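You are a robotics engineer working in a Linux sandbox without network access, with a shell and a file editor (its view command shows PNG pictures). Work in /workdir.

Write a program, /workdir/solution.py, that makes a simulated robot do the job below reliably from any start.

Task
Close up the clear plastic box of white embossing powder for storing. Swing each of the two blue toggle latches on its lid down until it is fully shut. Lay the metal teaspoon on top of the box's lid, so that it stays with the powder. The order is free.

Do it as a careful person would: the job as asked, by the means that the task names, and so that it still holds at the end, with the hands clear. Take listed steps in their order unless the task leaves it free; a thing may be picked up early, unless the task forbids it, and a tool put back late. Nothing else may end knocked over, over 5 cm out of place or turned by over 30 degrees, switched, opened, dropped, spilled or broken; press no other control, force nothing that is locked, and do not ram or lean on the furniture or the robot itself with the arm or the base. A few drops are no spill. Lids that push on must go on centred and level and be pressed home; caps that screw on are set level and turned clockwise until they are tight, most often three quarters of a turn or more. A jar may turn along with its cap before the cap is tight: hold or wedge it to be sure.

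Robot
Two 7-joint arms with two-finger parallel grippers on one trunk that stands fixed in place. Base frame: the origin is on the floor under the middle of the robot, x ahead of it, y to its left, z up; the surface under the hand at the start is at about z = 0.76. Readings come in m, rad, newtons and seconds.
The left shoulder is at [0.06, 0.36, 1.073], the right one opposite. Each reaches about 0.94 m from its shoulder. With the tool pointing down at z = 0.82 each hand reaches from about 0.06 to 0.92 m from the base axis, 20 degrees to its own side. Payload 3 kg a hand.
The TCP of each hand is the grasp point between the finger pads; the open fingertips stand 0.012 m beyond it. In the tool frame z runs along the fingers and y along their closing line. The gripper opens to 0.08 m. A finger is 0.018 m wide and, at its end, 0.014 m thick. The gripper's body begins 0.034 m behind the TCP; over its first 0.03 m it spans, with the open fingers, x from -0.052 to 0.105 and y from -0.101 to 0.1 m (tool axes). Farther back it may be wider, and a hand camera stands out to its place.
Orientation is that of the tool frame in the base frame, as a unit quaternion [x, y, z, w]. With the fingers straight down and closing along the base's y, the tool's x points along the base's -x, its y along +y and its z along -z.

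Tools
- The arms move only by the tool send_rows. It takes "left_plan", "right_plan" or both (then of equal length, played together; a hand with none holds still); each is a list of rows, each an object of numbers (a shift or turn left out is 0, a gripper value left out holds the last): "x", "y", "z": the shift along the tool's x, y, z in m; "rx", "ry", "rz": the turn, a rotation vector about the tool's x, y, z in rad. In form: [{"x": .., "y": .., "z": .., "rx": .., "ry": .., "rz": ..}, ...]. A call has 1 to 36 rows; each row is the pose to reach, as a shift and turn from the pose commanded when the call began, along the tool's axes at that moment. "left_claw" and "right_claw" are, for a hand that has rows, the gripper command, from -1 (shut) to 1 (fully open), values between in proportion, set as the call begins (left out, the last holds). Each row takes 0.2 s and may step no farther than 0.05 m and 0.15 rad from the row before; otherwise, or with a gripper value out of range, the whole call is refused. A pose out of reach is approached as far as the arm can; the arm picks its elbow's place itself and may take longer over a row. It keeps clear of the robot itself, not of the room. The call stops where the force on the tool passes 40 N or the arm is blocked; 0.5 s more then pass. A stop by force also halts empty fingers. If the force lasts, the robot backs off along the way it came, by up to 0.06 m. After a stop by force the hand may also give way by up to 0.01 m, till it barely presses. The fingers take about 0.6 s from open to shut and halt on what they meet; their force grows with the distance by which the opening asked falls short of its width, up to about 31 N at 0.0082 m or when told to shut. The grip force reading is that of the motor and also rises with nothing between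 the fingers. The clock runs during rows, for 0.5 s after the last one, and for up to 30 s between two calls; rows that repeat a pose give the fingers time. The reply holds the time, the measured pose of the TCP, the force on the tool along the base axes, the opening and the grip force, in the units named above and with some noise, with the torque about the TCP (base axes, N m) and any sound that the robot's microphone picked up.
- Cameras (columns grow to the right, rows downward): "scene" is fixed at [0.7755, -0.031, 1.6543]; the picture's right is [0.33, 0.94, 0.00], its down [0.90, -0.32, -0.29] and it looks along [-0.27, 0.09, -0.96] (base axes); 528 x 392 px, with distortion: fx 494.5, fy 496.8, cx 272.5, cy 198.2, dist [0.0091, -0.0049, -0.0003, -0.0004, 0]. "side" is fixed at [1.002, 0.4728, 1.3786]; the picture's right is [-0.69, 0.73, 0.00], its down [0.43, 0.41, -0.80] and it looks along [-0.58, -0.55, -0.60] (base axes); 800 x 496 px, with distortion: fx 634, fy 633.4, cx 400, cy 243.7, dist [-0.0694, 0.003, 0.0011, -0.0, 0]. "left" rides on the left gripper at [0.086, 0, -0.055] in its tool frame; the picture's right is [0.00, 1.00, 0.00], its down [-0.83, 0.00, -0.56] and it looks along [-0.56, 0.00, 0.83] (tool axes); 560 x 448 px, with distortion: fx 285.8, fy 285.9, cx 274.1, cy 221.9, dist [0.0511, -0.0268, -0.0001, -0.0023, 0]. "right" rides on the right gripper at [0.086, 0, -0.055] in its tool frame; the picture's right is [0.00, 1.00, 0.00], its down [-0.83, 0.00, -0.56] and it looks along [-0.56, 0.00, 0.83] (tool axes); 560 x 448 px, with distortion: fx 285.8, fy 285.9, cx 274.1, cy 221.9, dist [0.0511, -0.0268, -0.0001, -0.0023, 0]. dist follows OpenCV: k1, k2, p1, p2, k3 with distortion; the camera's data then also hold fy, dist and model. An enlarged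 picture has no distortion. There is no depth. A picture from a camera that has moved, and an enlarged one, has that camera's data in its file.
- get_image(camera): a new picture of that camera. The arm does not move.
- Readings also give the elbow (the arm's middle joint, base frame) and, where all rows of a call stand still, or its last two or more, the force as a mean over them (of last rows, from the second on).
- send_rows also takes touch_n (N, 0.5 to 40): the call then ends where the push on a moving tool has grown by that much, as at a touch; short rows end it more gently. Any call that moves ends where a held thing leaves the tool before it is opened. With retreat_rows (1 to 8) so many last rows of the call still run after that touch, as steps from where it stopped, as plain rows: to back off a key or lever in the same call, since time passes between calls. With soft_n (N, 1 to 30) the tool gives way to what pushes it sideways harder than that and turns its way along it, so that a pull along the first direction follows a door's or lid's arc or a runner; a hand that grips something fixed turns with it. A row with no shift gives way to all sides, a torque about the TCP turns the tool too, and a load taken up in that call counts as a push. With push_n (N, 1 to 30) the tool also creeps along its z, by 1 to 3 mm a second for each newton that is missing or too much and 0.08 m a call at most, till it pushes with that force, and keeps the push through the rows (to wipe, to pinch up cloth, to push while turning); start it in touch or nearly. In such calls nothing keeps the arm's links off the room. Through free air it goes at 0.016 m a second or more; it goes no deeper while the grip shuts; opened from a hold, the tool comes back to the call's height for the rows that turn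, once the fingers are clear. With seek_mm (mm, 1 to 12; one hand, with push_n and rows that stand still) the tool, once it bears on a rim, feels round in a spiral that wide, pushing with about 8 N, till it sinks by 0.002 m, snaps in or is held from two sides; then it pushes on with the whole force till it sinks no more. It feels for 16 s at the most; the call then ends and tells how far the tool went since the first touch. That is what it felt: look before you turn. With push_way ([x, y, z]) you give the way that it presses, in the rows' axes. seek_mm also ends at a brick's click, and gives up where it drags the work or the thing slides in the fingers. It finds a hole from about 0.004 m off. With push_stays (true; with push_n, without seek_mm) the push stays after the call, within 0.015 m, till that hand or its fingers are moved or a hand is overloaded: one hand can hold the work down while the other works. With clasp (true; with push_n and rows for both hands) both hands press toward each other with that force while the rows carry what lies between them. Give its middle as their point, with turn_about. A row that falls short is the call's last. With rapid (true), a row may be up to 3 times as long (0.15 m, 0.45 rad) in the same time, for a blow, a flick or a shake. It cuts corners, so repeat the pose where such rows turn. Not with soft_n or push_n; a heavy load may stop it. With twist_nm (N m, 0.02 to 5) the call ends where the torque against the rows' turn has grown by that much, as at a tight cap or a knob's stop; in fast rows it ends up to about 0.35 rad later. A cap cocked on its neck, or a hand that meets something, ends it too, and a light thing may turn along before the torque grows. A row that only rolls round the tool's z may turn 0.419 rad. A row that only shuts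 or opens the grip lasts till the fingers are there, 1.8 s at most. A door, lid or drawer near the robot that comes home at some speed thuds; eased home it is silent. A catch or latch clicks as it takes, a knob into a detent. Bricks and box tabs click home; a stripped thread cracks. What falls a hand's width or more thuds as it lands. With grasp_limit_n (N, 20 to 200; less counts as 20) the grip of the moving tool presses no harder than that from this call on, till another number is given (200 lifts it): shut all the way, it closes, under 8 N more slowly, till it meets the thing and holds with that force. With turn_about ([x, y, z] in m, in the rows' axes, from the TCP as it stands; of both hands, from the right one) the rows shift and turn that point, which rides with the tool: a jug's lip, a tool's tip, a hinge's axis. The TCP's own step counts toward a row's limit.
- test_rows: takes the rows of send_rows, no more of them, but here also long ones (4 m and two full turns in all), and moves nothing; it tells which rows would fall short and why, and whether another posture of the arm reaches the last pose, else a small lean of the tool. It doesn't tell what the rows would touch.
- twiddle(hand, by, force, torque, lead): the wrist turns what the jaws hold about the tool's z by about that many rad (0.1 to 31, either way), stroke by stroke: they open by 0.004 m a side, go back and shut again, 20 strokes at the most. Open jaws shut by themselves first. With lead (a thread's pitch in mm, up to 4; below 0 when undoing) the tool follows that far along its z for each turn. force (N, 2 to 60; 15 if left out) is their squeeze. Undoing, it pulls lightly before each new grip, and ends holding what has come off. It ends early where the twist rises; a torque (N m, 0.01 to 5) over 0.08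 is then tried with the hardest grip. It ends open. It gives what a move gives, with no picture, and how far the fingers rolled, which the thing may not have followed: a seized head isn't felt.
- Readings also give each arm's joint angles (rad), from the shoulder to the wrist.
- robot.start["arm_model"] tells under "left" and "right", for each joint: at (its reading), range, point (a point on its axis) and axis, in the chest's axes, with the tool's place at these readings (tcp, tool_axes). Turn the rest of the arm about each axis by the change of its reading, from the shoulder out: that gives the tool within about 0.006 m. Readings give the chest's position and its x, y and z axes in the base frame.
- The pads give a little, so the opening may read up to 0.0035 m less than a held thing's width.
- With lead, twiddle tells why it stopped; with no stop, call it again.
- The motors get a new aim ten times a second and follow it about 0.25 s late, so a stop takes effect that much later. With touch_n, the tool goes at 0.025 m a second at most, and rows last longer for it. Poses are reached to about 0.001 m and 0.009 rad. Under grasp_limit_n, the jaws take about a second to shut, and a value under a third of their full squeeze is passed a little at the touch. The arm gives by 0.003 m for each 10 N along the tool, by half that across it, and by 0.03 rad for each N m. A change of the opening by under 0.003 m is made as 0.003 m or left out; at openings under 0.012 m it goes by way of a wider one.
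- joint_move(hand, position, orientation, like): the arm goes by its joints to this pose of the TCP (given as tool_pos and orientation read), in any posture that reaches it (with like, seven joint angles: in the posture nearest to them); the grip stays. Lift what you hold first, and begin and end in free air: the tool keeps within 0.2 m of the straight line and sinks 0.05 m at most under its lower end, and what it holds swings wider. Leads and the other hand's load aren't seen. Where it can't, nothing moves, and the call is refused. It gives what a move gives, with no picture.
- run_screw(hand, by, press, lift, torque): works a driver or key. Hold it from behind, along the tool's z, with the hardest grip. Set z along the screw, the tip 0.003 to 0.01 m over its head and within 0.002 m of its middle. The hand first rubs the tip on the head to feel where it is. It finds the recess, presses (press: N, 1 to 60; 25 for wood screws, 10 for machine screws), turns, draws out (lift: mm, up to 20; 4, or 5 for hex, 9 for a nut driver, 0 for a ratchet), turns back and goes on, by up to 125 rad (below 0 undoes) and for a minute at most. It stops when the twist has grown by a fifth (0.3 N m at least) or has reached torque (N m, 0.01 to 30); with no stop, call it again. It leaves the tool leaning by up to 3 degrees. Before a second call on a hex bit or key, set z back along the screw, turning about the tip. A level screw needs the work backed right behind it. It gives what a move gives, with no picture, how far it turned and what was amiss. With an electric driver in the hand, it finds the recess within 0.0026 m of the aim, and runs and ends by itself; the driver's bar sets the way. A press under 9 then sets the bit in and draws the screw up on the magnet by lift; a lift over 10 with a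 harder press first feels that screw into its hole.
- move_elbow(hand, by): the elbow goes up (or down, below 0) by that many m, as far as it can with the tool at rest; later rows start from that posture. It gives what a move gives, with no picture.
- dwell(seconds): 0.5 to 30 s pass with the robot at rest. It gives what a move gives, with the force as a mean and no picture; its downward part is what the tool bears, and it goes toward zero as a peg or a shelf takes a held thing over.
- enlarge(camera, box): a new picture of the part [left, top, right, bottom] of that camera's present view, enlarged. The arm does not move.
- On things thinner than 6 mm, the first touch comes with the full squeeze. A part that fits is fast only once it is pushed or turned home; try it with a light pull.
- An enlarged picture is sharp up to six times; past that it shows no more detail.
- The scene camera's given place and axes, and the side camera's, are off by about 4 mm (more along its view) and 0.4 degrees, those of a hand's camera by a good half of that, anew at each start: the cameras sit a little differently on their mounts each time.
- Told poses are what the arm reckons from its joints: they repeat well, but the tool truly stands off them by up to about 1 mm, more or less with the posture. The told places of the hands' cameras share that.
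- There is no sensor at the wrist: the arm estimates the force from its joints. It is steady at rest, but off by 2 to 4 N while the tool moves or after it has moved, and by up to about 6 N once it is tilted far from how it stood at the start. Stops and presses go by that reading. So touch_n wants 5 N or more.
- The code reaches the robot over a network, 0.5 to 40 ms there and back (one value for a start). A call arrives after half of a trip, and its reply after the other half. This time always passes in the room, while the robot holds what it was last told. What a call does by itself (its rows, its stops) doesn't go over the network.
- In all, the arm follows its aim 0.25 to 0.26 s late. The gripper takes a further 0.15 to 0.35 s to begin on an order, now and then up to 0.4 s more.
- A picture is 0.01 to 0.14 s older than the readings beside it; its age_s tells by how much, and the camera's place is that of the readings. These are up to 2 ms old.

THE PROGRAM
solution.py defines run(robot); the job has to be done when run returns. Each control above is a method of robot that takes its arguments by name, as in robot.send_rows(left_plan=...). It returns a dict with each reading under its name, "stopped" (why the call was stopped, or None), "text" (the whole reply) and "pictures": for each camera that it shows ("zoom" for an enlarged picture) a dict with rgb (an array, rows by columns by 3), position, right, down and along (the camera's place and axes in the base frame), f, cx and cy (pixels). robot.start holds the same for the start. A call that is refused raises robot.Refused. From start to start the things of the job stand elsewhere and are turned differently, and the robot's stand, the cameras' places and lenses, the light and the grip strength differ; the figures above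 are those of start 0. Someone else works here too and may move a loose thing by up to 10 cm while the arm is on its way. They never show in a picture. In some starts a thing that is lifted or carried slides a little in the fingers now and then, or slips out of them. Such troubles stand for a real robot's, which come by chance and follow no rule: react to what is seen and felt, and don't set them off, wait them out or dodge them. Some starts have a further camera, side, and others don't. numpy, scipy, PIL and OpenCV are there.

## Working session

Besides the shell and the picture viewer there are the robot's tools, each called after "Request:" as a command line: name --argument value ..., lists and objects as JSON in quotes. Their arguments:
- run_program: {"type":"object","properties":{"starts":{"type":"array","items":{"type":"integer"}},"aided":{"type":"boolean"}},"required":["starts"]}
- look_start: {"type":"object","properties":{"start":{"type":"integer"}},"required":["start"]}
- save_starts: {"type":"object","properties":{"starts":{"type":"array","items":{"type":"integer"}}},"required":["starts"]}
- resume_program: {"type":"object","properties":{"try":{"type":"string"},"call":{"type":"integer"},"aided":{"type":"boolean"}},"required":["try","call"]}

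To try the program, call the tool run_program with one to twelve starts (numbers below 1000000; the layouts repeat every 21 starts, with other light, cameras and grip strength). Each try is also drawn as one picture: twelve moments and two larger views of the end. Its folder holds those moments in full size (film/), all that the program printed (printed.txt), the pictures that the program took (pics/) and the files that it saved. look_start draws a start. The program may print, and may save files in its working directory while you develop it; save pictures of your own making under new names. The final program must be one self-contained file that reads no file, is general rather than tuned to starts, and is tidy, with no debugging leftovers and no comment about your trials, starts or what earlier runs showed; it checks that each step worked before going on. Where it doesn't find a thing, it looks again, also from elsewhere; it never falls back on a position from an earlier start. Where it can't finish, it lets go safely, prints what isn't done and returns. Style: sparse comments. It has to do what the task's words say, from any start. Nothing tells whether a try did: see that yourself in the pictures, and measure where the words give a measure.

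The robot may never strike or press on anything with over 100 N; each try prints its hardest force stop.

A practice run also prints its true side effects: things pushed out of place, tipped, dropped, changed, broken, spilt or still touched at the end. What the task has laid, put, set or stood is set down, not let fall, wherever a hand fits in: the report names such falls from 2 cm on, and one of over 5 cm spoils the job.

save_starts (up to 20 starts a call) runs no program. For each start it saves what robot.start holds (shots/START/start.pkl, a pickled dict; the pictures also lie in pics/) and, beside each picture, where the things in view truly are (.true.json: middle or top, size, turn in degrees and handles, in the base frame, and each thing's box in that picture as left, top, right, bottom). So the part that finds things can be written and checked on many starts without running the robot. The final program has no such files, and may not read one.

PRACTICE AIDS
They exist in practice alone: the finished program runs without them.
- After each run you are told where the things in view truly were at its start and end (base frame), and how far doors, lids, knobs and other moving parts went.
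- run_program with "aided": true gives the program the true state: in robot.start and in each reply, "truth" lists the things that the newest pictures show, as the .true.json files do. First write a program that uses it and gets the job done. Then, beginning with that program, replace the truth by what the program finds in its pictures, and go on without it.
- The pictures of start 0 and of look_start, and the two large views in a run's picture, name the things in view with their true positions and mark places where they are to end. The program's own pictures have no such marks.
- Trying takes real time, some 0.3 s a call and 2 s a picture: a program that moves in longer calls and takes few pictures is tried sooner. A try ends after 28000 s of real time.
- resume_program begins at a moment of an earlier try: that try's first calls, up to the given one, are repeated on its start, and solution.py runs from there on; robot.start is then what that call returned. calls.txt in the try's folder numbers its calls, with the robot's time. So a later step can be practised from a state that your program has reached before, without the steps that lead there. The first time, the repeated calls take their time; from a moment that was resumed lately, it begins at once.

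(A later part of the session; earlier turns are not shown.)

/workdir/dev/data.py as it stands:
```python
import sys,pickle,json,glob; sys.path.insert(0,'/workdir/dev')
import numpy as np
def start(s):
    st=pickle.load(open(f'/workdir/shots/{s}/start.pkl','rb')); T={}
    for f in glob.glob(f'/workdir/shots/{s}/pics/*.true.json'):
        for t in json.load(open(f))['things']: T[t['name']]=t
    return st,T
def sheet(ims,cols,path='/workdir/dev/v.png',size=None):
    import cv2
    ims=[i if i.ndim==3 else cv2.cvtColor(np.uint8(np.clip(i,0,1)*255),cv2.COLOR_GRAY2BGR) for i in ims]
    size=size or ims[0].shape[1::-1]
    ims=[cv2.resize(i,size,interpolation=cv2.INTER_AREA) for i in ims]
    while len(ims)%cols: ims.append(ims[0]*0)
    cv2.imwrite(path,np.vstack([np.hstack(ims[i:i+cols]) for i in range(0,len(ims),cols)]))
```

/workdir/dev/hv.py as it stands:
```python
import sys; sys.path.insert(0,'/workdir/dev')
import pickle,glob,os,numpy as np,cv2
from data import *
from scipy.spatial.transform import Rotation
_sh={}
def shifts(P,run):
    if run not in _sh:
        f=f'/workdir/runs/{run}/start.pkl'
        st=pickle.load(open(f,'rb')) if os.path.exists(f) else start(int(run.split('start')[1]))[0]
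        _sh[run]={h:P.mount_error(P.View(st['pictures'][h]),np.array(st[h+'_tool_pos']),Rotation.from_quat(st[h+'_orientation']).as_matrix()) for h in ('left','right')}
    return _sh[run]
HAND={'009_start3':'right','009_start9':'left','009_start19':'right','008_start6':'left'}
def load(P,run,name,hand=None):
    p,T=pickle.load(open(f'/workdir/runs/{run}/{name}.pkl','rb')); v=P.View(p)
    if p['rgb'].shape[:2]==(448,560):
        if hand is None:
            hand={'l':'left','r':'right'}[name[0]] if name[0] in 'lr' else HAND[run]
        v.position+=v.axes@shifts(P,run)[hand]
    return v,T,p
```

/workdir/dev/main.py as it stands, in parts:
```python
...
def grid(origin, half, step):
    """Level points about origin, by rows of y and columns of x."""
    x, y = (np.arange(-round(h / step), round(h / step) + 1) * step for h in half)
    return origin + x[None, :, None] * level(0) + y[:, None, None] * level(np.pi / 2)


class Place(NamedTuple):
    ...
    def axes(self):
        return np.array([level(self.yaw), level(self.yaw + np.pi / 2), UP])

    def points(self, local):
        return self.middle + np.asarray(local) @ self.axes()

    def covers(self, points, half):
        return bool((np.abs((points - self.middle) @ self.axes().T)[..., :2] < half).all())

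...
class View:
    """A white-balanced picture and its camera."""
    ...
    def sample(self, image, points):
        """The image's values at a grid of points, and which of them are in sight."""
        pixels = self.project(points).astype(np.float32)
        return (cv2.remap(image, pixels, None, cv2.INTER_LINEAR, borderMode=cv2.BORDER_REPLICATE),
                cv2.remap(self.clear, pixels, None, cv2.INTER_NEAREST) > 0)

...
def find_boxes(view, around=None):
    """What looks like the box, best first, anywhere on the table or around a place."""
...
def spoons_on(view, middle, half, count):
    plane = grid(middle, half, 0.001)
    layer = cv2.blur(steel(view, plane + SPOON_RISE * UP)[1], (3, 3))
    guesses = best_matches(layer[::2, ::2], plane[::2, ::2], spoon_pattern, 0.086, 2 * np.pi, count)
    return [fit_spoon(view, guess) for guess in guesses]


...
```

```bash
cd /workdir; ls runs | tail -20; cat runs/*start111/log.txt | cut -c1-260
```

```text
003_start0
004_start0
007_start6
008_start6
009_start19
009_start3
009_start9
010_start100
010_start101
011_start102
011_start103
011_start104
011_start105
011_start106
011_start107
011_start108
011_start109
011_start110
011_start111
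  mount_error [-0.0004  0.     -0.0027] 0.1s
  mount_error [ 0.001   0.0011 -0.0056] 0.1s
  find_boxes (0.6820 0.0219 0.8058 -63.4 s0.86) 0.4s
  find_boxes  0.4s
  find_boxes (0.6830 0.0142 0.8168 -63.4 s0.79) 0.4s
  find_boxes (0.6714 0.0215 0.8121 -63.3 s0.96) 0.4s
reaches ['left', 'right'] True
move t=5.8 {'claw': 1} l [0.6266 0.1107 0.9429] err [-0.1  0.3 -0.2] w0.0802 F[-0.7  2.6 -0.3] r [ 0.7155 -0.0667  0.9433] err [-0.5  0.8  0.2] w0.0802 F[-0.3 -0.4  0. ]  
look left
look right
  find_boxes (0.6799 0.0155 0.8183 -63.4 s0.89) 0.1s
  find_boxes (0.6812 0.0168 0.8176 -63.7 s0.93) 0.1s
move t=7.2 {} l [0.6315 0.1142 0.8691] err [-0.1 -0.5  0.1] w0.0802 F[ 0.  1. -1.] r [ 0.7303 -0.0838  0.8689] err [ 0.8 -1.5 -0.1] w0.0802 F[ 0.2  1.3 -0.1]  
look left
look right
  find_boxes (0.6805 0.0160 0.8195 -63.6 s0.91) 0.1s
  find_boxes (0.6808 0.0175 0.8188 -63.7 s0.84) 0.1s
move t=8.7 {'claw': -0.3} l [0.6319 0.1152 0.8471] err [0.3 0.5 0.1] w0.0277 F[ 0.1  0.  -0.3] r [ 0.7286 -0.0815  0.8468] err [-0.9  0.8 -0.2] w0.0281 F[-1.5  2.  -1. ]  
move t=11.3 {'step': 0.004, 'touch': 8} l [0.6317 0.1143 0.8101] err [ 0.1 -0.4  0.1] w0.0277 F[1.7 0.7 1.5] r [ 0.7299 -0.0826  0.8102] err [ 0.4 -0.3  0.2] w0.0281 F[0.  2.3 0.9]  click
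move t=13.8 {'step': 0.001, 'touch': 6} l [0.6343 0.1097 0.8099] err [-1.1  2.6 -0.1] w0.0277 F[-0.2  1.6  0.5] r [ 0.7275 -0.0781  0.8099] err [ 1.8 -3.4 -0.1] w0.0281 F[ 1.2  1.2 -0.6] stopped in row 9 (left hand): the force on the tool changed by as much as
move t=14.7 {'step': 0.005} l [0.6302 0.1178 0.8101] err [ 0.4 -0.4  0.1] w0.0277 F[ 1.7 -0.6  0.4] r [ 0.7313 -0.0858  0.8099] err [ 0.   0.1 -0.1] w0.0281 F[0.2 2.3 0.2]  
move t=15.8 {} l [0.6292 0.1188 0.8893] err [-1.   1.  -0.7] w0.0277 F[ 0.4  0.3 -1.2] r [ 0.7312 -0.0856  0.8898] err [-0.1  0.2 -0.2] w0.0281 F[ 0.4 -0.3  0.6]  
move t=17.4 {'claw': 1} l [0.6364 0.1042 0.9494] err [ 0.1 -1.1  0.4] w0.0798 F[ 0.7  1.7 -1. ] r [ 0.7242 -0.0729  0.9492] err [-0.6  0.   0.2] w0.0802 F[ 0.9  2.8 -0.1]  
look left
look right
  find_boxes (0.6799 0.0147 0.8184 -63.8 s0.92) 0.1s
  find_boxes (0.6812 0.0156 0.8177 -64.0 s0.95) 0.1s
  latch_is_shut True 0.0s
  latch_is_shut True 0.0s
move t=21.5 {'claw': 1} l [0.4993 0.4803 1.0009] err [-0.7  0.3  0.9] w0.0798 F[ 0.1 -0.8 -1.6] r [ 0.5001 -0.4803  0.9987] err [ 0.1 -0.3 -1.3] w0.0802 F[-0.2  2.1 -1. ]  
look scene
  find_spoons (0.2570 -0.2283 0.7600 103.6 s0.89) 1.9s
reaches ['left'] True
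move t=27.8 {'claw': 1} l [ 0.2555 -0.2282  0.8901] err [-1.5  0.1 -1.9] w0.0798 F[ 0.4  1.  -1.1]  
look left
  find_spoons (0.2602 -0.2258 0.7600 103.2 s0.89) 0.8s
move t=29.6 {'claw': 0} l [ 0.2605 -0.2292  0.8168] err [-0.6  0.5 -0.2] w0.0399 F[ 0.9 -0.2 -0.2]  
look left
  fit_spoon (0.2605 -0.2249 0.7600 103.0 s0.81) 0.0s
move t=31.7 {'step': 0.005, 'touch': 8, 'claw': None} l [ 0.2621 -0.2304  0.7823] err [ 1.  -0.7  0.3] w0.0399 F[-0.5  1.   1.9]  
move t=33.9 {'step': 0.002, 'touch': 6} l [ 0.2614 -0.2297  0.7721] err [0.3 0.  8.1] w0.0399 F[-1.   0.7  0.7] stopped in row 8 (left hand): the force on the tool changed by as much as was asked; the c 
move t=34.6 {} l [ 0.2614 -0.2299  0.7732] err [ 0.  -0.2 -0.1] w0.0399 F[-1.1  0.2 -0.6]  
look left
  fit_spoon (0.2605 -0.2245 0.7600 104.3 s0.81) 0.0s
move t=35.9 {'claw': -1} l [ 0.2614 -0.2298  0.7731] err [ 0.   0.1 -0.1] w0.0049 F[-1.2  0.1 -0.6]  
move t=37.6 {} l [ 0.2612 -0.2295  0.8607] err [-0.2  0.3  0.7] w0.0049 F[ 0.4  0.6 -1.8]  
move t=40.5 {'step': 0.025} l [ 0.5037 -0.0884  0.859 ] err [-176.9 -103.5   -1. ] w0.0000 F[-0.4  1.  -0.6] stopped in row 12 (left hand): the held thing left the tool; the commanded pose is now the 
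move t=41.4 {} l [ 0.5038 -0.0879  0.8896] err [ 0.1  0.5 -0.4] w0.0000 F[ 0.4  0.4 -0.3]  
move t=45.0 {'claw': 1} l [0.5001 0.4799 1.0009] err [ 0.1 -0.1  0.9] w0.0798 F[ 0.1  0.  -0.8]  
reaches ['right'] True
move t=48.5 {'claw': 1} r [ 0.5036 -0.088   0.8918] err [-0.1  0.4 -0.2] w0.0802 F[ 0.7  1.2 -0.2]  
look right
  find_spoons (0.4849 -0.1654 0.7600 104.6 s0.93) 0.8s
reaches ['right'] True
move t=50.3 {'claw': 1} r [ 0.4845 -0.1656  0.892 ] err [-0.4 -0.2  0. ] w0.0802 F[-1.   0.3  0.3]  
look right
  find_spoons (0.4852 -0.1670 0.7600 105.7 s0.94) (0.4847 -0.1680 0.7600 104.5 s0.82) 0.9s
move t=52.7 {'claw': 0} r [ 0.4862 -0.1715  0.8166] err [-0.1 -0.7 -0.4] w0.0399 F[-0.3  0.4 -0.3]  
look right
  fit_spoon (0.4854 -0.1695 0.7600 105.5 s0.84) 0.0s
move t=54.7 {'step': 0.005, 'touch': 8, 'claw': None} r [ 0.4862 -0.1704  0.7824] err [-0.1  0.4  0.4] w0.0399 F[-0.4  1.2  1.1]  
move t=56.6 {'step': 0.002, 'touch': 6} r [ 0.4862 -0.1711  0.7724] err [-0.1 -0.3  8.4] w0.0399 F[-1.1  1.1 -0.1] stopped in row 7 (right hand): the force on the tool changed by as much as was asked; the  
move t=57.3 {} r [ 0.4859 -0.1708  0.7734] err [-0.3  0.3 -0.2] w0.0399 F[ 1.3 -0.4  1.4]  
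look right
  fit_spoon (0.4864 -0.1712 0.7600 104.0 s0.72) 0.0s
move t=58.6 {'claw': -1} r [ 0.4862 -0.1711  0.7735] err [ 0.3 -0.3  0.1] w0.0053 F[ 0.7  0.6 -0.9]  
move t=59.9 {} r [ 0.4865 -0.1713  0.8327] err [  0.3  -0.2 -27.3] w0.0000 F[-0.8  1.1 -0.3] stopped in row 5 (right hand): the held thing left the tool; the commanded pose is now the 
move t=60.8 {} r [ 0.4861 -0.1714  0.8898] err [-0.4 -0.1 -0.2] w0.0000 F[ 0.9  1.2 -1.4]  
reaches ['right'] True
move t=66.9 {'claw': 1} r [ 0.487  -0.1716  0.8924] err [ 0.5 -0.3  0.4] w0.0802 F[-0.2  1.3 -0.6]  
look right
  find_spoons (0.4926 -0.1647 0.7600 102.9 s0.91) 0.6s
move t=69.0 {'claw': 0} r [ 0.4936 -0.1685  0.8169] err [ 0.1  0.1 -0.1] w0.0399 F[-0.7  3.8 -0.1]  
look right
  fit_spoon (0.4924 -0.1643 0.7600 102.6 s0.89) 0.0s
move t=71.0 {'step': 0.005, 'touch': 8, 'claw': None} r [ 0.4933 -0.1686  0.7819] err [-0.2  0.  -0.1] w0.0399 F[1.1 0.9 1.4]  
move t=72.7 {'step': 0.002, 'touch': 6} r [ 0.4934 -0.1684  0.7752] err [-0.1  0.2 11.2] w0.0399 F[1.  1.3 1.4] stopped in row 6 (right hand): the force on the tool changed by as much as was asked; the  
move t=73.5 {} r [ 0.4936 -0.1682  0.776 ] err [ 0.2  0.2 -0.4] w0.0399 F[ 0.1  1.1 -0.8]  
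look right
  fit_spoon (0.4925 -0.1642 0.7600 103.3 s0.81) 0.0s
move t=74.8 {'claw': -1} r [ 0.4936 -0.1683  0.7761] err [ 0.  -0.1  0.1] w0.0049 F[-0.2  1.4 -0.6]  
move t=76.7 {} r [ 0.4934 -0.1679  0.8603] err [-0.2  0.4  0.3] w0.0000 F[0.8 1.  0.6] stopped in row 6 (right hand): the held thing left the tool; the commanded pose is now the 
move t=77.4 {} r [ 0.493  -0.1683  0.8897] err [-0.4 -0.4 -0.3] w0.0000 F[-0.7  0.3 -1.8]  
move t=80.1 {'claw': 1} r [ 0.5002 -0.4793  1.0008] err [0.2 0.7 0.8] w0.0802 F[-1.   2.3 -0.7]  
reaches ['left'] True
move t=84.0 {'claw': 1} l [ 0.494  -0.1685  0.8917] err [ 0.6 -0.6 -0.3] w0.0798 F[-0.5  0.4 -0.5]  
look left
  find_spoons (0.5246 -0.2102 0.7600 128.2 s0.85) 0.7s
move t=88.7 {'claw': 1} l [0.5023 0.4814 0.9989] err [ 2.3  1.4 -1.1] w0.0798 F[ 0.  -0.3 -0.3]  
reaches ['right'] True
move t=92.8 {'claw': 1} r [ 0.5249 -0.2105  0.8911] err [ 0.3 -0.3 -0.9] w0.0802 F[ 0.6  0.1 -0.2]  
look right
  find_spoons (0.5287 -0.2159 0.7600 129.5 s0.90) 0.7s
move t=95.0 {'claw': 0} r [ 0.5309 -0.2193  0.8169] err [-0.4 -0.3 -0.1] w0.0399 F[0.7 2.5 1.5]  
look right
  fit_spoon (0.5306 -0.2189 0.7600 129.5 s0.87) 0.0s
move t=97.0 {'step': 0.005, 'touch': 8, 'claw': None} r [ 0.5319 -0.2184  0.782 ] err [0.6 0.6 0. ] w0.0399 F[-0.3  1.2  2. ]  
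move t=98.9 {'step': 0.002, 'touch': 6} r [ 0.5315 -0.2189  0.7752] err [ 0.2  0.1 11.2] w0.0399 F[1.2 1.3 0.2] stopped in row 7 (right hand): the force on the tool changed by as much as was asked; the  
move t=99.7 {} r [ 0.5315 -0.2189  0.7763] err [ 0.   0.  -0.1] w0.0399 F[2.  1.3 0.2]  
look right
  fit_spoon (0.5320 -0.2204 0.7600 129.6 s0.77) 0.0s
move t=101.1 {'claw': -1} r [ 0.5315 -0.2189  0.7764] err [0.  0.  0.1] w0.0053 F[1.9 1.8 0.1]  
move t=102.8 {} r [ 0.5314 -0.219   0.8599] err [-0.1 -0.1 -0.1] w0.0053 F[-1.3  1.8 -0.2]  
move t=105.7 {'step': 0.025} r [0.6801 0.0156 0.859 ] err [-0.5  0.5 -1. ] w0.0053 F[ 0.4  0.7 -1.2]  
look right
  find_boxes (0.6809 0.0150 0.8197 -64.1 s0.94) (0.6632 0.0513 0.8196 -64.0 s0.80) 0.1s
move t=107.2 {'step': 0.005, 'touch': 8, 'claw': None} r [0.6821 0.0149 0.8408] err [ 1.2 -0.1  0.8] w0.0053 F[-0.1  0.3 -0.6]  
move t=109.0 {'step': 0.002, 'touch': 6} r [0.6817 0.0145 0.8339] err [ 0.8 -0.5 11.9] w0.0053 F[0.2 1.9 0.4] stopped in row 6 (right hand): the force on the tool changed by as much as was asked; the  
look right
  find_boxes (0.6807 0.0152 0.8203 -64.0 s0.89) (0.6628 0.0516 0.8203 -63.9 s0.79) 0.1s
move t=110.4 {'claw': -0.3} r [0.6816 0.0146 0.8338] err [-0.1  0.1 -0.1] w0.0281 F[-0.1  1.3 -0.5]  
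move t=111.7 {'step': 0.01} r [0.6813 0.0143 0.8635] err [-0.3 -0.3 -0.3] w0.0281 F[ 0.8  0.2 -1.2]  
move t=113.3 {'claw': 1} r [0.6802 0.0154 0.9504] err [-0.7  0.4  0.4] w0.0794 F[-0.2  2.4 -0.4]  
look right
  find_boxes (0.6814 0.0139 0.8182 -64.1 s0.95) 0.1s
  find_spoons (0.6749 0.0161 0.8182 120.2 s0.75) 0.9s
move t=118.1 {'claw': 1} r [ 0.5008 -0.4806  0.9987] err [ 0.8 -0.6 -1.3] w0.0794 F[-0.4  1.5 -0.1]  
```

```bash
cd /workdir; sed -n 280,345p dev/main.py
```

```text
def fit_spoon(view, guess):
    """The spoon near a guess, scored by its shape and marked down for what a steel spoon wouldn't show."""
    around = grid(np.zeros(3), (0.11, 0.05), 0.001)
    around[..., 2] = np.interp(around[..., 0], [-SPOON_HALF, 0.015], [0.004, 0.012])
    top, layer, seen = steel(view, guess.points(around))
    spots = grid(np.zeros(3), (0.09, 0.03), 0.001)
    along, across = spots[..., 0], spots[..., 1]
    shape, window = spoon_pattern(along, across)

    def warp(image, pose):
        cells = (Place(np.array([*pose[:2], 0]), pose[2]).points(spots) - around[0, 0])[..., :2] * 1000
        return cv2.remap(np.float32(image), np.float32(cells), None, cv2.INTER_LINEAR)

    def match(pose):
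        used = (window > 0) & (warp(seen, pose) > 0.9)
        return correlation(warp(layer, pose)[used], shape[used]) if used.sum() > 0.6 * (window > 0).sum() else 0.0

    pose, score = climb(match, np.zeros(3), [0.002, 0.001, 0.02])
    bright, layer, distance = warp(top, pose).mean(-1), warp(layer, pose), spoon_distance(along, across)
    shade = np.log(bright + 25)
    bowl, handle = (distance < 0) & (along > BOWL_START), (distance < 0) & (along < BOWL_START)
    left, right = (np.median(shade[(distance > 0.005) & (distance < 0.012) & (side * across > 0)]) for side in (1, -1))
    faults = [0.55 - layer[bowl].mean(), 0.4 - layer[handle].mean(),
              0.55 - np.median(bright[bowl]) / np.median(view.rgb),
              2 * (abs(shade[bowl & (distance < -0.003)].std() - 0.22) - 0.08),
              0.5 * (abs(left - right) - 0.25)]
    return Place(guess.points([*pose[:2], 0]), wrap(guess.yaw + pose[2]), score - np.maximum(faults, 0).sum())


def spoons_on(view, middle, half, count):
    plane = grid(middle, half, 0.001)
    layer = cv2.blur(steel(view, plane + SPOON_RISE * UP)[1], (3, 3))
    guesses = best_matches(layer[::2, ::2], plane[::2, ::2], spoon_pattern, 0.086, 2 * np.pi, count)
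    return [fit_spoon(view, guess) for guess in guesses]


def find_spoons(view, box, around=None):
    """What looks like the spoon, best first: on the lid, and anywhere on the table or around a place."""
    middle, half = (TABLE_MIDDLE, TABLE_HALF) if around is None else (around.middle, (0.2, 0.2))
    found = [spoon for spoon in spoons_on(view, np.array([*middle[:2], TABLE_Z]), half, 8 if around is None else 4)
             if not box.covers(spoon.middle, LID_HALF)]
    found += [spoon for spoon in spoons_on(view, box.middle, (0.1, 0.1), 3) if box.covers(spoon.middle, LID_HALF)]
    return ranked(found, 0.64)


# Motion

def down_frame(heading):
    """The tool pointing down, its camera looking along heading."""
    return np.column_stack([-level(heading), level(heading + np.pi / 2), -UP])


def from_shoulder(hand, position):
    return (position - SHOULDER * SIDE[hand] ** np.array([0, 1, 0]))[:2]


def easy_heading(hand, position, heading, period=2 * np.pi):
    """The heading, give or take whole periods, that lies nearest to the middle of the wrist's range."""
    x, y = from_shoulder(hand, position)
    middle = np.arctan2(y, x) - SIDE[hand] * np.pi / 4
    return middle + wrap(heading - middle, period)


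class Rig:
    """The robot with its hands pointing down. Goals are {hand: (position, heading)}."""
```

```bash
cd /workdir; grep -h "'step': 0.002" runs/01[01]_*/log.txt | cut -c1-230; echo; ls runs/011_start103; cat runs/011_start103/calls.txt | cut -c1-200 | head -50
```

```text
move t=57.9 {'step': 0.002, 'touch': 6} l [0.3839 0.2913 0.7724] err [0.3 0.4 8.4] w0.0400 F[ 0.1  0.9 -0.4] stopped in row 7 (left hand): the force on the tool changed by as much as was asked; the c 
move t=69.5 {'step': 0.002, 'touch': 6} l [0.6819 0.0135 0.8318] err [ 0.3 -0.7  8.7] w0.0051 F[ 0.3 -0.5  0.5] stopped in row 7 (left hand): the force on the tool changed by as much as was asked; the c 
move t=34.6 {'step': 0.002, 'touch': 6} r [0.2917 0.1396 0.772 ] err [0.8 0.5 8. ] w0.0400 F[1.3 0.7 1.2] stopped in row 9 (right hand): the force on the tool changed by as much as was asked; the  
move t=45.9 {'step': 0.002, 'touch': 6} r [0.6795 0.0678 0.8314] err [0.6 0.3 9. ] w0.0052 F[ 0.1 -0.5  1.3] stopped in row 7 (right hand): the force on the tool changed by as much as was asked; the  
move t=32.5 {'step': 0.002, 'touch': 6} r [ 0.4328 -0.2315  0.7725] err [ 0.  -0.1  8.5] w0.0396 F[ 0.1 -0.7  0.8] stopped in row 8 (right hand): the force on the tool changed by as much as was asked; the  
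move t=43.7 {'step': 0.002, 'touch': 6} r [ 0.7292 -0.0293  0.8318] err [0.4 0.2 9.5] w0.0058 F[-0.5 -1.   0. ] stopped in row 7 (right hand): the force on the tool changed by as much as was asked; the  
move t=33.0 {'step': 0.002, 'touch': 6} r [0.2523 0.1178 0.7725] err [-0.5  0.1  8.5] w0.0400 F[1.5 1.8 1.2] stopped in row 7 (right hand): the force on the tool passed its limit at 40 N (the reading 
move t=50.0 {'step': 0.002, 'touch': 6} l [0.2506 0.1178 0.7723] err [-0.7  0.5  8.3] w0.0395 F[-0.8  1.2  5.4] stopped in row 7 (left hand): the force on the tool passed its limit at 40 N (the readings 
move t=33.7 {'step': 0.002, 'touch': 6} r [ 0.429  -0.0897  0.7722] err [-0.3  0.4  8.2] w0.0400 F[0.  0.3 2. ] stopped in row 7 (right hand): the force on the tool changed by as much as was asked; the  
move t=44.4 {'step': 0.002, 'touch': 6} r [0.7292 0.018  0.8314] err [0.5 0.3 9.4] w0.0057 F[-0.1 -0.3  1.6] stopped in row 9 (right hand): the force on the tool changed by as much as was asked; the  
move t=47.5 {'step': 0.002, 'touch': 6} l [ 0.342  -0.1259  0.7726] err [-0.   0.   8.6] w0.0396 F[ 0.1 -0.5  0.4] stopped in row 8 (left hand): the force on the tool passed its limit at 40 N (the readings 
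move t=69.4 {'step': 0.002, 'touch': 6} r [ 0.343  -0.1224  0.7717] err [0.1 0.4 7.7] w0.0398 F[ 1.8  1.2 -0.3] stopped in row 8 (right hand): the force on the tool changed by as much as was asked; the  
move t=80.8 {'step': 0.002, 'touch': 6} r [0.6807 0.0686 0.831 ] err [0.4 0.1 9.1] w0.0056 F[2.7 0.4 1.4] stopped in row 8 (right hand): the force on the tool changed by as much as was asked; the  
move t=33.6 {'step': 0.002, 'touch': 6} r [0.3143 0.0201 0.7727] err [ 0.  -0.3  8.7] w0.0398 F[ 1.7 -1.6  0.6] stopped in row 7 (right hand): the force on the tool passed its limit at 40 N (the reading 
move t=51.3 {'step': 0.002, 'touch': 6} l [0.3183 0.0241 0.7725] err [-0.2  0.2  8.5] w0.0395 F[-0.6  0.   0.5] stopped in row 8 (left hand): the force on the tool changed by as much as was asked; the c 
move t=62.5 {'step': 0.002, 'touch': 6} l [0.6827 0.016  0.8325] err [ 0.8 -0.   9.9] w0.0050 F[-1.3 -1.6  0.7] stopped in row 7 (left hand): the force on the tool changed by as much as was asked; the c 
move t=32.2 {'step': 0.002, 'touch': 6} l [0.4532 0.0425 0.7726] err [ 0.3 -0.5  8.6] w0.0400 F[-1.   0.3  1.5] stopped in row 7 (left hand): the force on the tool changed by as much as was asked; the c 
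move t=42.1 {'step': 0.002, 'touch': 6} l [ 0.681  -0.0357  0.8318] err [-0.3  0.3  9.7] w0.0051 F[-1.  -1.8  2.3] stopped in row 7 (left hand): the force on the tool changed by as much as was asked; the c 
move t=35.2 {'step': 0.002, 'touch': 6} r [0.3012 0.2046 0.7723] err [ 0.4 -0.   8.3] w0.0398 F[ 0.2 -0.4 -0.1] stopped in row 7 (right hand): the force on the tool changed by as much as was asked; the  
move t=46.5 {'step': 0.002, 'touch': 6} r [0.6784 0.0183 0.8318] err [0.1 0.5 9.7] w0.0054 F[ 0.3  0.4 -0.4] stopped in row 7 (right hand): the force on the tool changed by as much as was asked; the  
move t=34.6 {'step': 0.002, 'touch': 6} l [ 0.3236 -0.0683  0.7727] err [ 0.1 -0.6  8.7] w0.0399 F[-2.   0.7  2. ] stopped in row 7 (left hand): the force on the tool changed by as much as was asked; the c 
move t=45.8 {'step': 0.002, 'touch': 6} l [ 0.681  -0.0346  0.8322] err [ 0.1 -0.4  8.9] w0.0051 F[-2.   0.9  1.3] stopped in row 8 (left hand): the force on the tool changed by as much as was asked; the c 
move t=34.3 {'step': 0.002, 'touch': 6} l [ 0.3427 -0.0345  0.7718] err [ 1.4 -0.6  7.8] w0.0400 F[-0.1  0.6  0.6] stopped in row 8 (left hand): the force on the tool changed by as much as was asked; the c 
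move t=45.4 {'step': 0.002, 'touch': 6} l [0.6812 0.0159 0.8308] err [0.3 0.8 8.4] w0.0052 F[0.8 1.4 1.6] stopped in row 8 (left hand): the force on the tool changed by as much as was asked; the c 
move t=33.9 {'step': 0.002, 'touch': 6} l [ 0.2614 -0.2297  0.7721] err [0.3 0.  8.1] w0.0399 F[-1.   0.7  0.7] stopped in row 8 (left hand): the force on the tool changed by as much as was asked; the c 
move t=56.6 {'step': 0.002, 'touch': 6} r [ 0.4862 -0.1711  0.7724] err [-0.1 -0.3  8.4] w0.0399 F[-1.1  1.1 -0.1] stopped in row 7 (right hand): the force on the tool changed by as much as was asked; the  
move t=72.7 {'step': 0.002, 'touch': 6} r [ 0.4934 -0.1684  0.7752] err [-0.1  0.2 11.2] w0.0399 F[1.  1.3 1.4] stopped in row 6 (right hand): the force on the tool changed by as much as was asked; the  
move t=98.9 {'step': 0.002, 'touch': 6} r [ 0.5315 -0.2189  0.7752] err [ 0.2  0.1 11.2] w0.0399 F[1.2 1.3 0.2] stopped in row 7 (right hand): the force on the tool changed by as much as was asked; the  
move t=109.0 {'step': 0.002, 'touch': 6} r [0.6817 0.0145 0.8339] err [ 0.8 -0.5 11.9] w0.0053 F[0.2 1.9 0.4] stopped in row 6 (right hand): the force on the tool changed by as much as was asked; the  

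calls.txt
film
film.png
log.txt
pics
printed.txt
solution.py
1 1.9 s test_rows
2 5.7 s send_rows
3 5.7 s get_image
4 5.7 s get_image
5 6.9 s send_rows
6 7.0 s get_image
7 7.0 s get_image
8 8.5 s send_rows
9 11.1 s send_rows
10 13.3 s send_rows
11 14.3 s send_rows
12 15.4 s send_rows
13 16.9 s send_rows
14 16.9 s get_image
15 16.9 s get_image
16 20.9 s send_rows
17 21.0 s get_image
18 23.0 s test_rows
19 26.9 s send_rows
20 26.9 s get_image
21 29.2 s send_rows
22 29.2 s get_image
23 31.2 s send_rows
24 33.0 s send_rows
25 34.3 s send_rows
26 38.5 s send_rows
27 38.5 s get_image
28 40.5 s test_rows
29 40.6 s test_rows
30 43.9 s send_rows
31 43.9 s get_image
32 46.0 s send_rows
33 46.0 s get_image
34 48.2 s send_rows
35 50.0 s send_rows
36 52.7 s send_rows
37 56.6 s send_rows
38 56.6 s get_image
39 58.6 s get_image
40 64.7 s send_rows
41 64.7 s get_image
42 66.6 s get_image
43 70.6 s send_rows
44 70.7 s get_image
45 72.4 s get_image
46 76.9 s send_rows
47 76.9 s get_image
48 78.7 s get_image
49 83.4 s send_rows
50 83.4 s get_image
```

```bash
cd /workdir; cat > solution.py <<'EOF'
import numpy as np
def run(robot):
    r = robot.start
    print(r["right_tool_pos"])
    for step in (0.002, 0.002, 0.002, 0.001, 0.001, 0.001, 0.001, 0.0005, 0.0005, 0.0005, 0.0005):
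        z0 = r["right_tool_pos"][2]
        r = robot.send_rows(right_plan=[{"z": z0 - 0.7785 - np.random.rand() * 0.001}])
        n = min(36, int(0.012 / step))
        r = robot.send_rows(right_plan=[{"z": step * (i + 1)} for i in range(n)], touch_n=6)
        print(step, r["clock"], r["right_tool_pos"][2], r["stopped"])
    print(r["text"])
EOF
```

```text
(no output)
```

Request:
resume_program --try "011_start103" --call 23

```text
start 103: the program ran to its end; ended at 70 s after 22 calls; force stops 0; side effects: none; picture: runs/012_start103/film.png
truly, at the start (base frame, m): right powder box latch middle [0.724, -0.019, 0.821], turned to 100.0 degrees (shut 0.0, open 100.0); left powder box latch middle [0.637, 0.153, 0.821], turned to 100.0 degrees (shut 0.0, open 100.0); teaspoon middle [0.252, 0.12, 0.767], turned 87.0 degrees; powder box lid middle [0.681, 0.067, 0.815], turned -63.0 degrees; large clear stamp middle [0.595, -0.155, 0.769], turned -82.0 degrees; heat tool switch middle [0.678, -0.227, 0.792], turned to -0.0 degrees (shut 0.0, open -22.0); heat tool middle [0.712, -0.25, 0.792], turned 10.0 degrees; anti-static powder brush middle [0.742, -0.081, 0.778], turned 13.0 degrees; craft mat middle [0.75, -0.1, 0.761], turned -90.0 degrees; brush cap middle [0.748, -0.027, 0.774], turned 13.0 degrees; wire stand middle [0.777, -0.239, 0.773], turned to -0.0 degrees (shut 0.0, open 62.0); powder tray middle [0.665, 0.32, 0.77], turned -4.0 degrees; heart tag middle [0.803, -0.094, 0.763], turned -69.0 degrees; embossing powder box middle [0.681, 0.067, 0.789], turned -63.0 degrees; cross-lock tweezers middle [0.757, -0.341, 0.77], turned -6.0 degrees; tweezer arm middle [0.739, -0.347, 0.768], turned to -0.0 degrees (shut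 0.0, open 4.0)
truly, at the end (base frame, m): right powder box latch middle [0.722, -0.015, 0.811], turned to -0.0 degrees (shut 0.0, open 100.0); left powder box latch middle [0.639, 0.15, 0.811], turned to -0.0 degrees (shut 0.0, open 100.0); teaspoon middle [0.252, 0.12, 0.767], turned 87.0 degrees; powder box lid middle [0.68, 0.067, 0.815], turned -63.0 degrees; piece of twine middle [0.541, 0.568, 0.761]; scrap paper middle [0.675, 0.47, 0.76], its own corners [[0.598, 0.518, 0.76], [0.604, 0.414, 0.76], [0.752, 0.421, 0.76], [0.746, 0.526, 0.76]], 100% lying open; powder tray middle [0.665, 0.32, 0.77], turned -4.0 degrees; dust cloth middle [0.665, 0.645, 0.761], its own corners [[0.592, 0.73, 0.761], [0.579, 0.573, 0.764], [0.735, 0.559, 0.764], [0.749, 0.717, 0.762]], 100% lying open; gift box lid middle [0.81, 0.66, 0.794], turned -82.0 degrees; gift box middle [0.81, 0.66, 0.78], turned -82.0 degrees; embossing powder box middle [0.68, 0.067, 0.789], turned -63.0 degrees; large clear stamp middle [0.595, -0.155, 0.769], turned -82.0 degrees; stamp scrubber middle [0.88, 0.52, 0.767], turned -94.0 degrees
truly, parts that move: right powder box latch turns from 0 (shut) to 100 (open) degrees: 100 at the start, 0 to 100 on the way, -0 at the end; left powder box latch turns from 0 (shut) to 100 (open) degrees: 100 at the start, -0 to 100 on the way, -0 at the end; heat tool switch turns from 0 (shut) to -22 (open) degrees: -0 at the start, -0 to -0 on the way, -0 at the end; wire stand turns from 0 (shut) to 62 (open) degrees: -0 at the start, -0 to -0 on the way, -0 at the end; tweezer arm turns from 0 (shut) to 4 (open) degrees: -0 at the start, -0 to -0 on the way, -0 at the end
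 as was asked; the commanded pose now lies on the row's line, as far along as the tool got
0.001 41.8 0.7726 stopped in row 10 (right hand): the force on the tool changed by as much as was asked; the commanded pose now lies on the row's line, as far along as the tool got
0.001 45.0 0.7725 stopped in row 9 (right hand): the force on the tool changed by as much as was asked; the commanded pose now lies on the row's line, as far along as the tool got
0.001 48.1 0.7723 stopped in row 10 (right hand): the force on the tool changed by as much as was asked; the commanded pose now lies on the row's line, as far along as the tool got
0.001 51.4 0.7726 stopped in row 9 (right hand): the force on the tool changed by as much as was asked; the commanded pose now lies on the row's line, as far along as the tool got
0.0005 56.3 0.7723 stopped in row 18 (right hand): the force on the tool changed by as much as was asked; the commanded pose now lies on the row's line, as far along as the tool got
0.0005 61.1 0.7727 stopped in row 17 (right hand): the force on the tool changed by as much as was asked; the commanded pose now lies on the row's line, as far along as the tool got
0.0005 65.6 0.7726 stopped in row 16 (right hand): the force on the tool changed by as much as was asked; the commanded pose now lies on the row's line, as far along as the tool got
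0.0005 70.2 0.7726 stopped in row 17 (right hand): the force on the tool changed by as much as was asked; the commanded pose now lies on the row's line, as far along as the tool got
clock: 70.2
left_tool_pos: [0.5007, 0.4803, 0.9988]
left_orientation: [0.003, 1.0, -0.002, 0.001]
left_ft_force: [-1.4, 1.8, -0.1]
left_ft_torque: [-0.19, -0.21, -0.15]
left_grip_width: 0.0795
left_grasp_force: 0.1
left_joint angles: [-0.154, -0.175, -0.113, 2.468, -0.021, 0.846, -0.258]
left_elbow: [0.0839, 0.3729, 1.398]
right_tool_pos: [0.253, 0.1179, 0.7726]
right_orientation: [-0.69, 0.724, 0.0, 0.0]
right_ft_force: [0.1, 2.6, 0.8]
right_ft_torque: [-0.13, -0.06, -0.04]
right_grip_width: 0.04
right_grasp_force: 0.0
right_joint angles: [0.73, 0.538, 0.393, 2.286, -0.527, 0.4, 0.04]
right_elbow: [0.209, -0.1851, 1.3051]
right joints allow a turn about the tool's z of: [3.142, -4.014]
chest position: [0.0, -0.0, 1.0731]
chest axes: [[1.0, 0.0, 0.0], [0.0, 1.0, 0.0], [0.0, 0.0, 1.0]]
stopped in row 17 (right hand): the force on the tool changed by as much as was asked; the commanded pose now lies on the row's line, as far along as the tool got
```

```bash
cd /workdir; cat runs/011_start103/printed.txt; head -5 runs/012_start103/printed.txt | cut -c1-200
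```

```text
Trying again: stopped in row 7 (right hand): the force on the tool passed its limit at 40 N (the readings are from after the stop); the commanded pose is now the measured one.
Trying again: stopped in row 7 (left hand): the force on the tool passed its limit at 40 N (the readings are from after the stop); the commanded pose is now the measured one.
Not done: laying the spoon on the lid (stopped in row 7 (left hand): the force on the tool passed its limit at 40 N (the readings are from after the stop); the commanded pose is now the measured one).
[0.2526, 0.1183, 0.7818]
0.002 33.8 0.7724 stopped in row 6 (right hand): the force on the tool changed by as much as was asked; the commanded pose now lies on the row's line, as far along as the tool got
0.002 36.1 0.7725 stopped in row 5 (right hand): the force on the tool changed by as much as was asked; the commanded pose now lies on the row's line, as far along as the tool got
0.002 38.5 0.7725 stopped in row 6 (right hand): the force on the tool changed by as much as was asked; the commanded pose now lies on the row's line, as far along as the tool got
0.001 41.8 0.7726 stopped in row 10 (right hand): the force on the tool changed by as much as was asked; the commanded pose now lies on the row's line, as far along as the tool got
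```

```bash
cd /workdir; ls runs/011_start111/film | head -20; cat dev/sh.py; python -c "
from PIL import Image
import glob
for f in sorted(glob.glob('runs/011_start111/film/*')): print(f, Image.open(f).size)" | head -5
```

```text
00_0s.png
01_11s.png
02_17s.png
03_28s.png
04_41s.png
05_55s.png
06_60s.png
07_73s.png
08_89s.png
09_101s.png
10_107s.png
11_118s.png
import sys; sys.path.insert(0,'/workdir/dev')
from data import *; import cv2
cols=int(sys.argv[1]); sheet([cv2.imread(f) for f in sys.argv[2:]],cols)
runs/011_start111/film/00_0s.png (640, 400)
runs/011_start111/film/01_11s.png (640, 400)
runs/011_start111/film/02_17s.png (640, 400)
runs/011_start111/film/03_28s.png (640, 400)
runs/011_start111/film/04_41s.png (640, 400)
```

View /workdir/runs/011_start111/film.png

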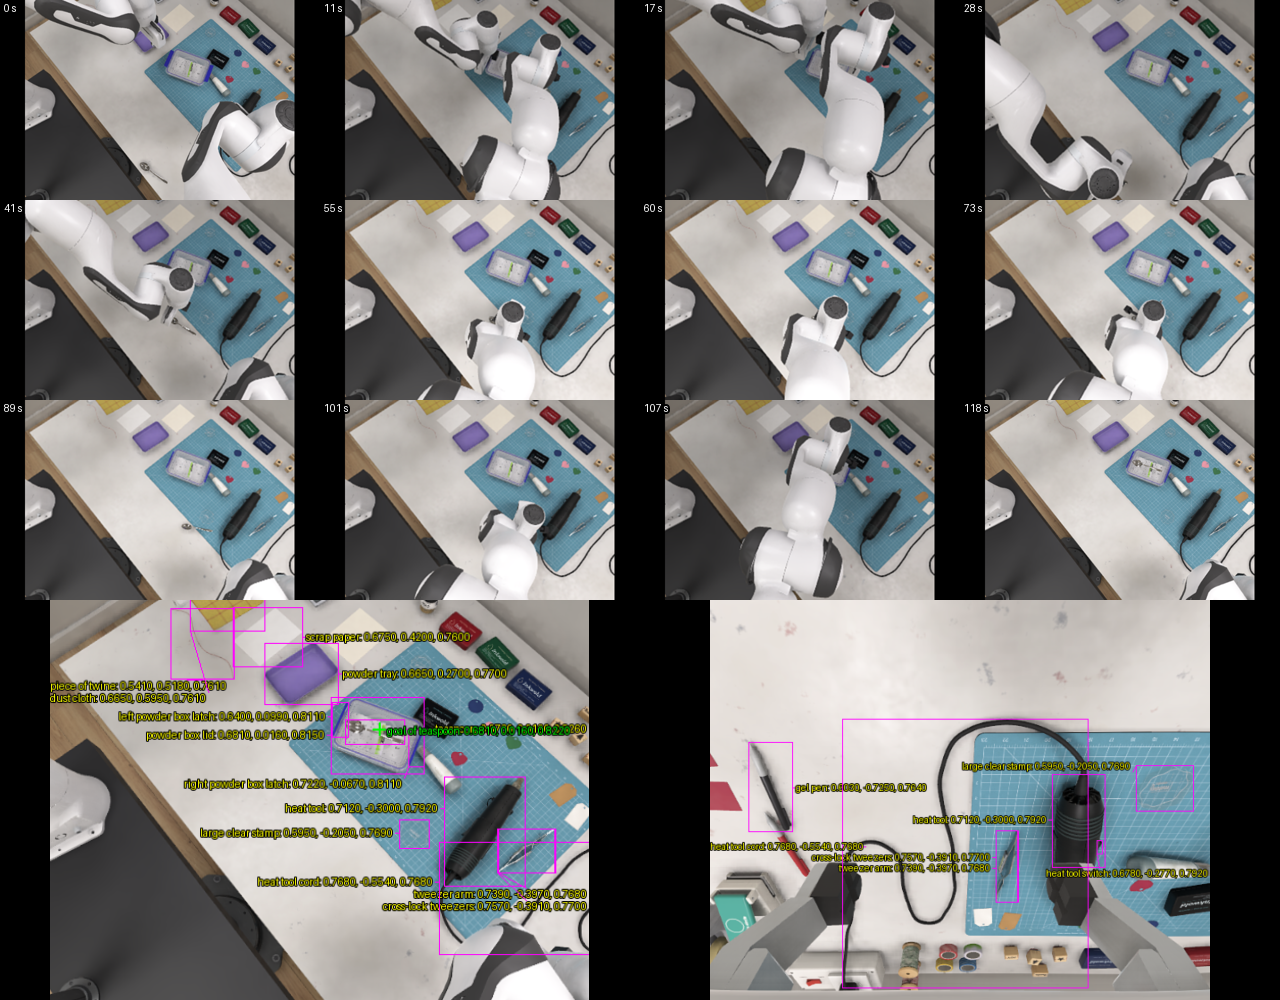

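```bash
cd /workdir; for d in runs/010_* runs/011_*; do echo $d $(grep find_spoons $d/log.txt | tail -1 | cut -c1-150); done; cat dev/data.py | head -60; ls runs/011_start111/pics | head -40 | tr '\n' ' '; cat dev/t18.py
```

```text
runs/010_start100 find_spoons (0.6799 0.0154 0.8190 117.9 s0.71) 0.8s
runs/010_start101 find_spoons (0.6770 0.0697 0.8183 115.6 s0.79) 0.8s
runs/011_start102 find_spoons (0.7275 -0.0260 0.8186 116.1 s0.72) 0.8s
runs/011_start103 find_spoons 2.1s
runs/011_start104 find_spoons (0.7262 0.0217 0.8175 117.4 s0.69) 0.8s
runs/011_start105 find_spoons (0.6776 0.0732 0.8176 118.4 s0.75) 0.8s
runs/011_start106 find_spoons (0.6833 0.0190 0.8190 116.4 s0.72) 0.7s
runs/011_start107 find_spoons (0.6800 -0.0348 0.8183 117.7 s0.67) 0.7s
runs/011_start108 find_spoons (0.6763 0.0223 0.8181 116.0 s0.66) 0.7s
runs/011_start109 find_spoons (0.6803 -0.0314 0.8191 116.6 s0.72) 0.7s
runs/011_start110 find_spoons (0.6836 0.0108 0.8176 -63.5 s0.71) 0.7s
runs/011_start111 find_spoons (0.6749 0.0161 0.8182 120.2 s0.75) 0.9s
import sys,pickle,json,glob; sys.path.insert(0,'/workdir/dev')
import numpy as np
def start(s):
    st=pickle.load(open(f'/workdir/shots/{s}/start.pkl','rb')); T={}
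    for f in glob.glob(f'/workdir/shots/{s}/pics/*.true.json'):
        for t in json.load(open(f))['things']: T[t['name']]=t
    return st,T
def sheet(ims,cols,path='/workdir/dev/v.png',size=None):
    import cv2
    ims=[i if i.ndim==3 else cv2.cvtColor(np.uint8(np.clip(i,0,1)*255),cv2.COLOR_GRAY2BGR) for i in ims]
    size=size or ims[0].shape[1::-1]
    ims=[cv2.resize(i,size,interpolation=cv2.INTER_AREA) for i in ims]
    while len(ims)%cols: ims.append(ims[0]*0)
    cv2.imwrite(path,np.vstack([np.hstack(ims[i:i+cols]) for i in range(0,len(ims),cols)]))
000_left.json 000_left.png 000_right.json 000_right.png 000_scene.json 000_scene.png 000_side.json 000_side.png 004_left.json 004_left.png 005_right.json 005_right.png 007_left.json 007_left.png 008_right.json 008_right.png 017_left.json 017_left.png 018_right.json 018_right.png 020_scene.json 020_scene.png 024_left.json 024_left.png 026_left.json 026_left.png 031_left.json 031_left.png 041_right.json 041_right.png 044_right.json 044_right.png 046_right.json 046_right.png 051_right.json 051_right.png 060_right.json 060_right.png 062_right.json 062_right.png import sys; sys.argv=['x','run']
import t13, main as P
from hv import *
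t13.P=P
from t13 import get,tool
from multiprocessing import Pool
np.set_printoptions(precision=2,suppress=True,linewidth=200)
def job(s):
    st,T=start(s); c=np.array(T['powder box lid']['centre']); out=[]
    for cam,p in st['pictures'].items():
        v=P.View(p); P.ranked=lambda pl,least: sorted(pl,key=lambda q:-q.score)
        for b in P.find_boxes(v): out.append((s,cam,b.score,np.linalg.norm((b.middle-c)[:2]),b.middle[2]))
    return out
with Pool(2) as p: R=sum(p.map(job,range(61)),[])
good=[r for r in R if r[3]<0.025]; bad=[r for r in R if r[3]>=0.025]
print('best per start',np.sort([max(r[2] for r in good if r[0]==s) for s in range(61)])[:8])
print([ (r[0],r[1],round(r[2],2),round(r[3],3),round(r[4],3)) for r in sorted(bad,key=lambda r:-r[2])[:10]])
print([ (r[0],r[1],round(r[2],2),round(r[3],3),round(r[4],3)) for r in sorted(good,key=lambda r:-abs(r[4]-.819))[:8]])
```

```bash
cd /workdir/dev; cat ../runs/011_start111/pics/018_right.json | head -c 900; echo; cat > t19.py <<'EOF'
import sys,glob,json; sys.path.insert(0,'/workdir/dev')
import numpy as np, cv2, main as P
from multiprocessing import Pool
def pic(f):
    d=json.load(open(f[:-4]+'.json')); d['rgb']=cv2.imread(f)[...,::-1]; return d
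def job(d):
    out=[]; fs=sorted(glob.glob(d+'/pics/*.png'))
    for f in fs:
        p=pic(f); v=P.View(p)
        if 'scene' not in f and 'side' not in f and p['position'][2]<0.97: continue
        b=P.find_boxes(v)
        if not b or b[0].score<0.8: continue
        s=[x.score for x in P.spoons_on(v,b[0].middle,(0.1,0.1),3) if b[0].covers(x.middle,P.LID_HALF)]
        out.append((f[8:],f==fs[-1] and '103' not in d,round(max(s+[0]),2)))
    return out
if __name__=='__main__':
    with Pool(2) as p: R=sum(p.map(job,sorted(glob.glob('../runs/01[01]_*'))),[])
    print([r[2] for r in R if r[1]])
    print(sorted([(r[2],r[0]) for r in R if not r[1]])[::-1][:12], len(R))
EOF
time python t19.py
```

```text
{"position": [0.7632, -0.1494, 1.0047], "right": [-0.8939, -0.4481, 0.0005], "down": [-0.3725, 0.7437, 0.5551], "along": [-0.2492, 0.496, -0.8318], "f": 285.8, "cx": 274.1, "cy": 221.9, "fy": 285.9, "dist": [0.0511, -0.0268, -0.0001, -0.0023, 0], "model": "radial", "age_s": 0.053}
[np.float64(0.7), np.float64(0.79), np.float64(0.72), np.float64(0.69), np.float64(0.75), np.float64(0.72), np.float64(0.67), np.float64(0.66), np.float64(0.72), np.float64(0.71), np.float64(0.75)]
[(np.float64(0.72), '011_start110/pics/017_left.png'), (np.float64(0.71), '011_start107/pics/004_left.png'), (np.float64(0.71), '010_start101/pics/004_left.png'), (np.float64(0.7), '011_start110/pics/004_left.png'), (np.float64(0.7), '011_start107/pics/017_left.png'), (np.float64(0.7), '011_start106/pics/017_left.png'), (np.float64(0.7), '011_start103/pics/004_left.png'), (np.float64(0.69), '011_start111/pics/017_left.png'), (np.float64(0.69), '011_start106/pics/004_left.png'), (np.float64(0.68), '011_start103/pics/017_left.png'), (np.float64(0.67), '011_start104/pics/017_left.png'), (np.float64(0.67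), '011_start104/pics/004_left.png')] 114
real	0m42.970s
user	1m20.267s
sys	0m0.887s
```

```bash
cd /workdir/dev; cat > t20.py <<'EOF'
from t19 import *
from data import sheet
fs=['011_start110/pics/017_left.png','011_start107/pics/004_left.png','011_start103/pics/018_right.png']+[sorted(glob.glob(f'../runs/011_start{s}/pics/*.png'))[-1][8:] for s in (110,107,108)]
ims=[];ims2=[]
for f in fs:
    v=P.View(pic('../runs/'+f)); b=P.find_boxes(v)[0]
    pl=b.points(P.grid(np.zeros(3),(0.105,0.08),0.0005))+0.004*P.UP
    top=v.sample(v.rgb,pl)[0]
    im=np.uint8(np.clip(top,0,255))[...,::-1].copy()
    s=max((x for x in P.spoons_on(v,b.middle,(0.1,0.1),3) if b.covers(x.middle,P.LID_HALF)),key=lambda x:x.score)
    q=((s.points([[-.07,0,0],[.07,0,0]])-b.middle)@b.axes().T)[:,:2]*2000+[210,160]
    cv2.circle(im,tuple(np.int32(q[0])),3,(0,0,255),-1); cv2.circle(im,tuple(np.int32(q[1])),6,(0,0,255),1)
    cv2.putText(im,'%.2f'%s.score,(5,20),0,0.6,(0,0,255),2)
    ims.append(im)
sheet(ims,3)
EOF
python t20.py
```

```text
(no output)
```

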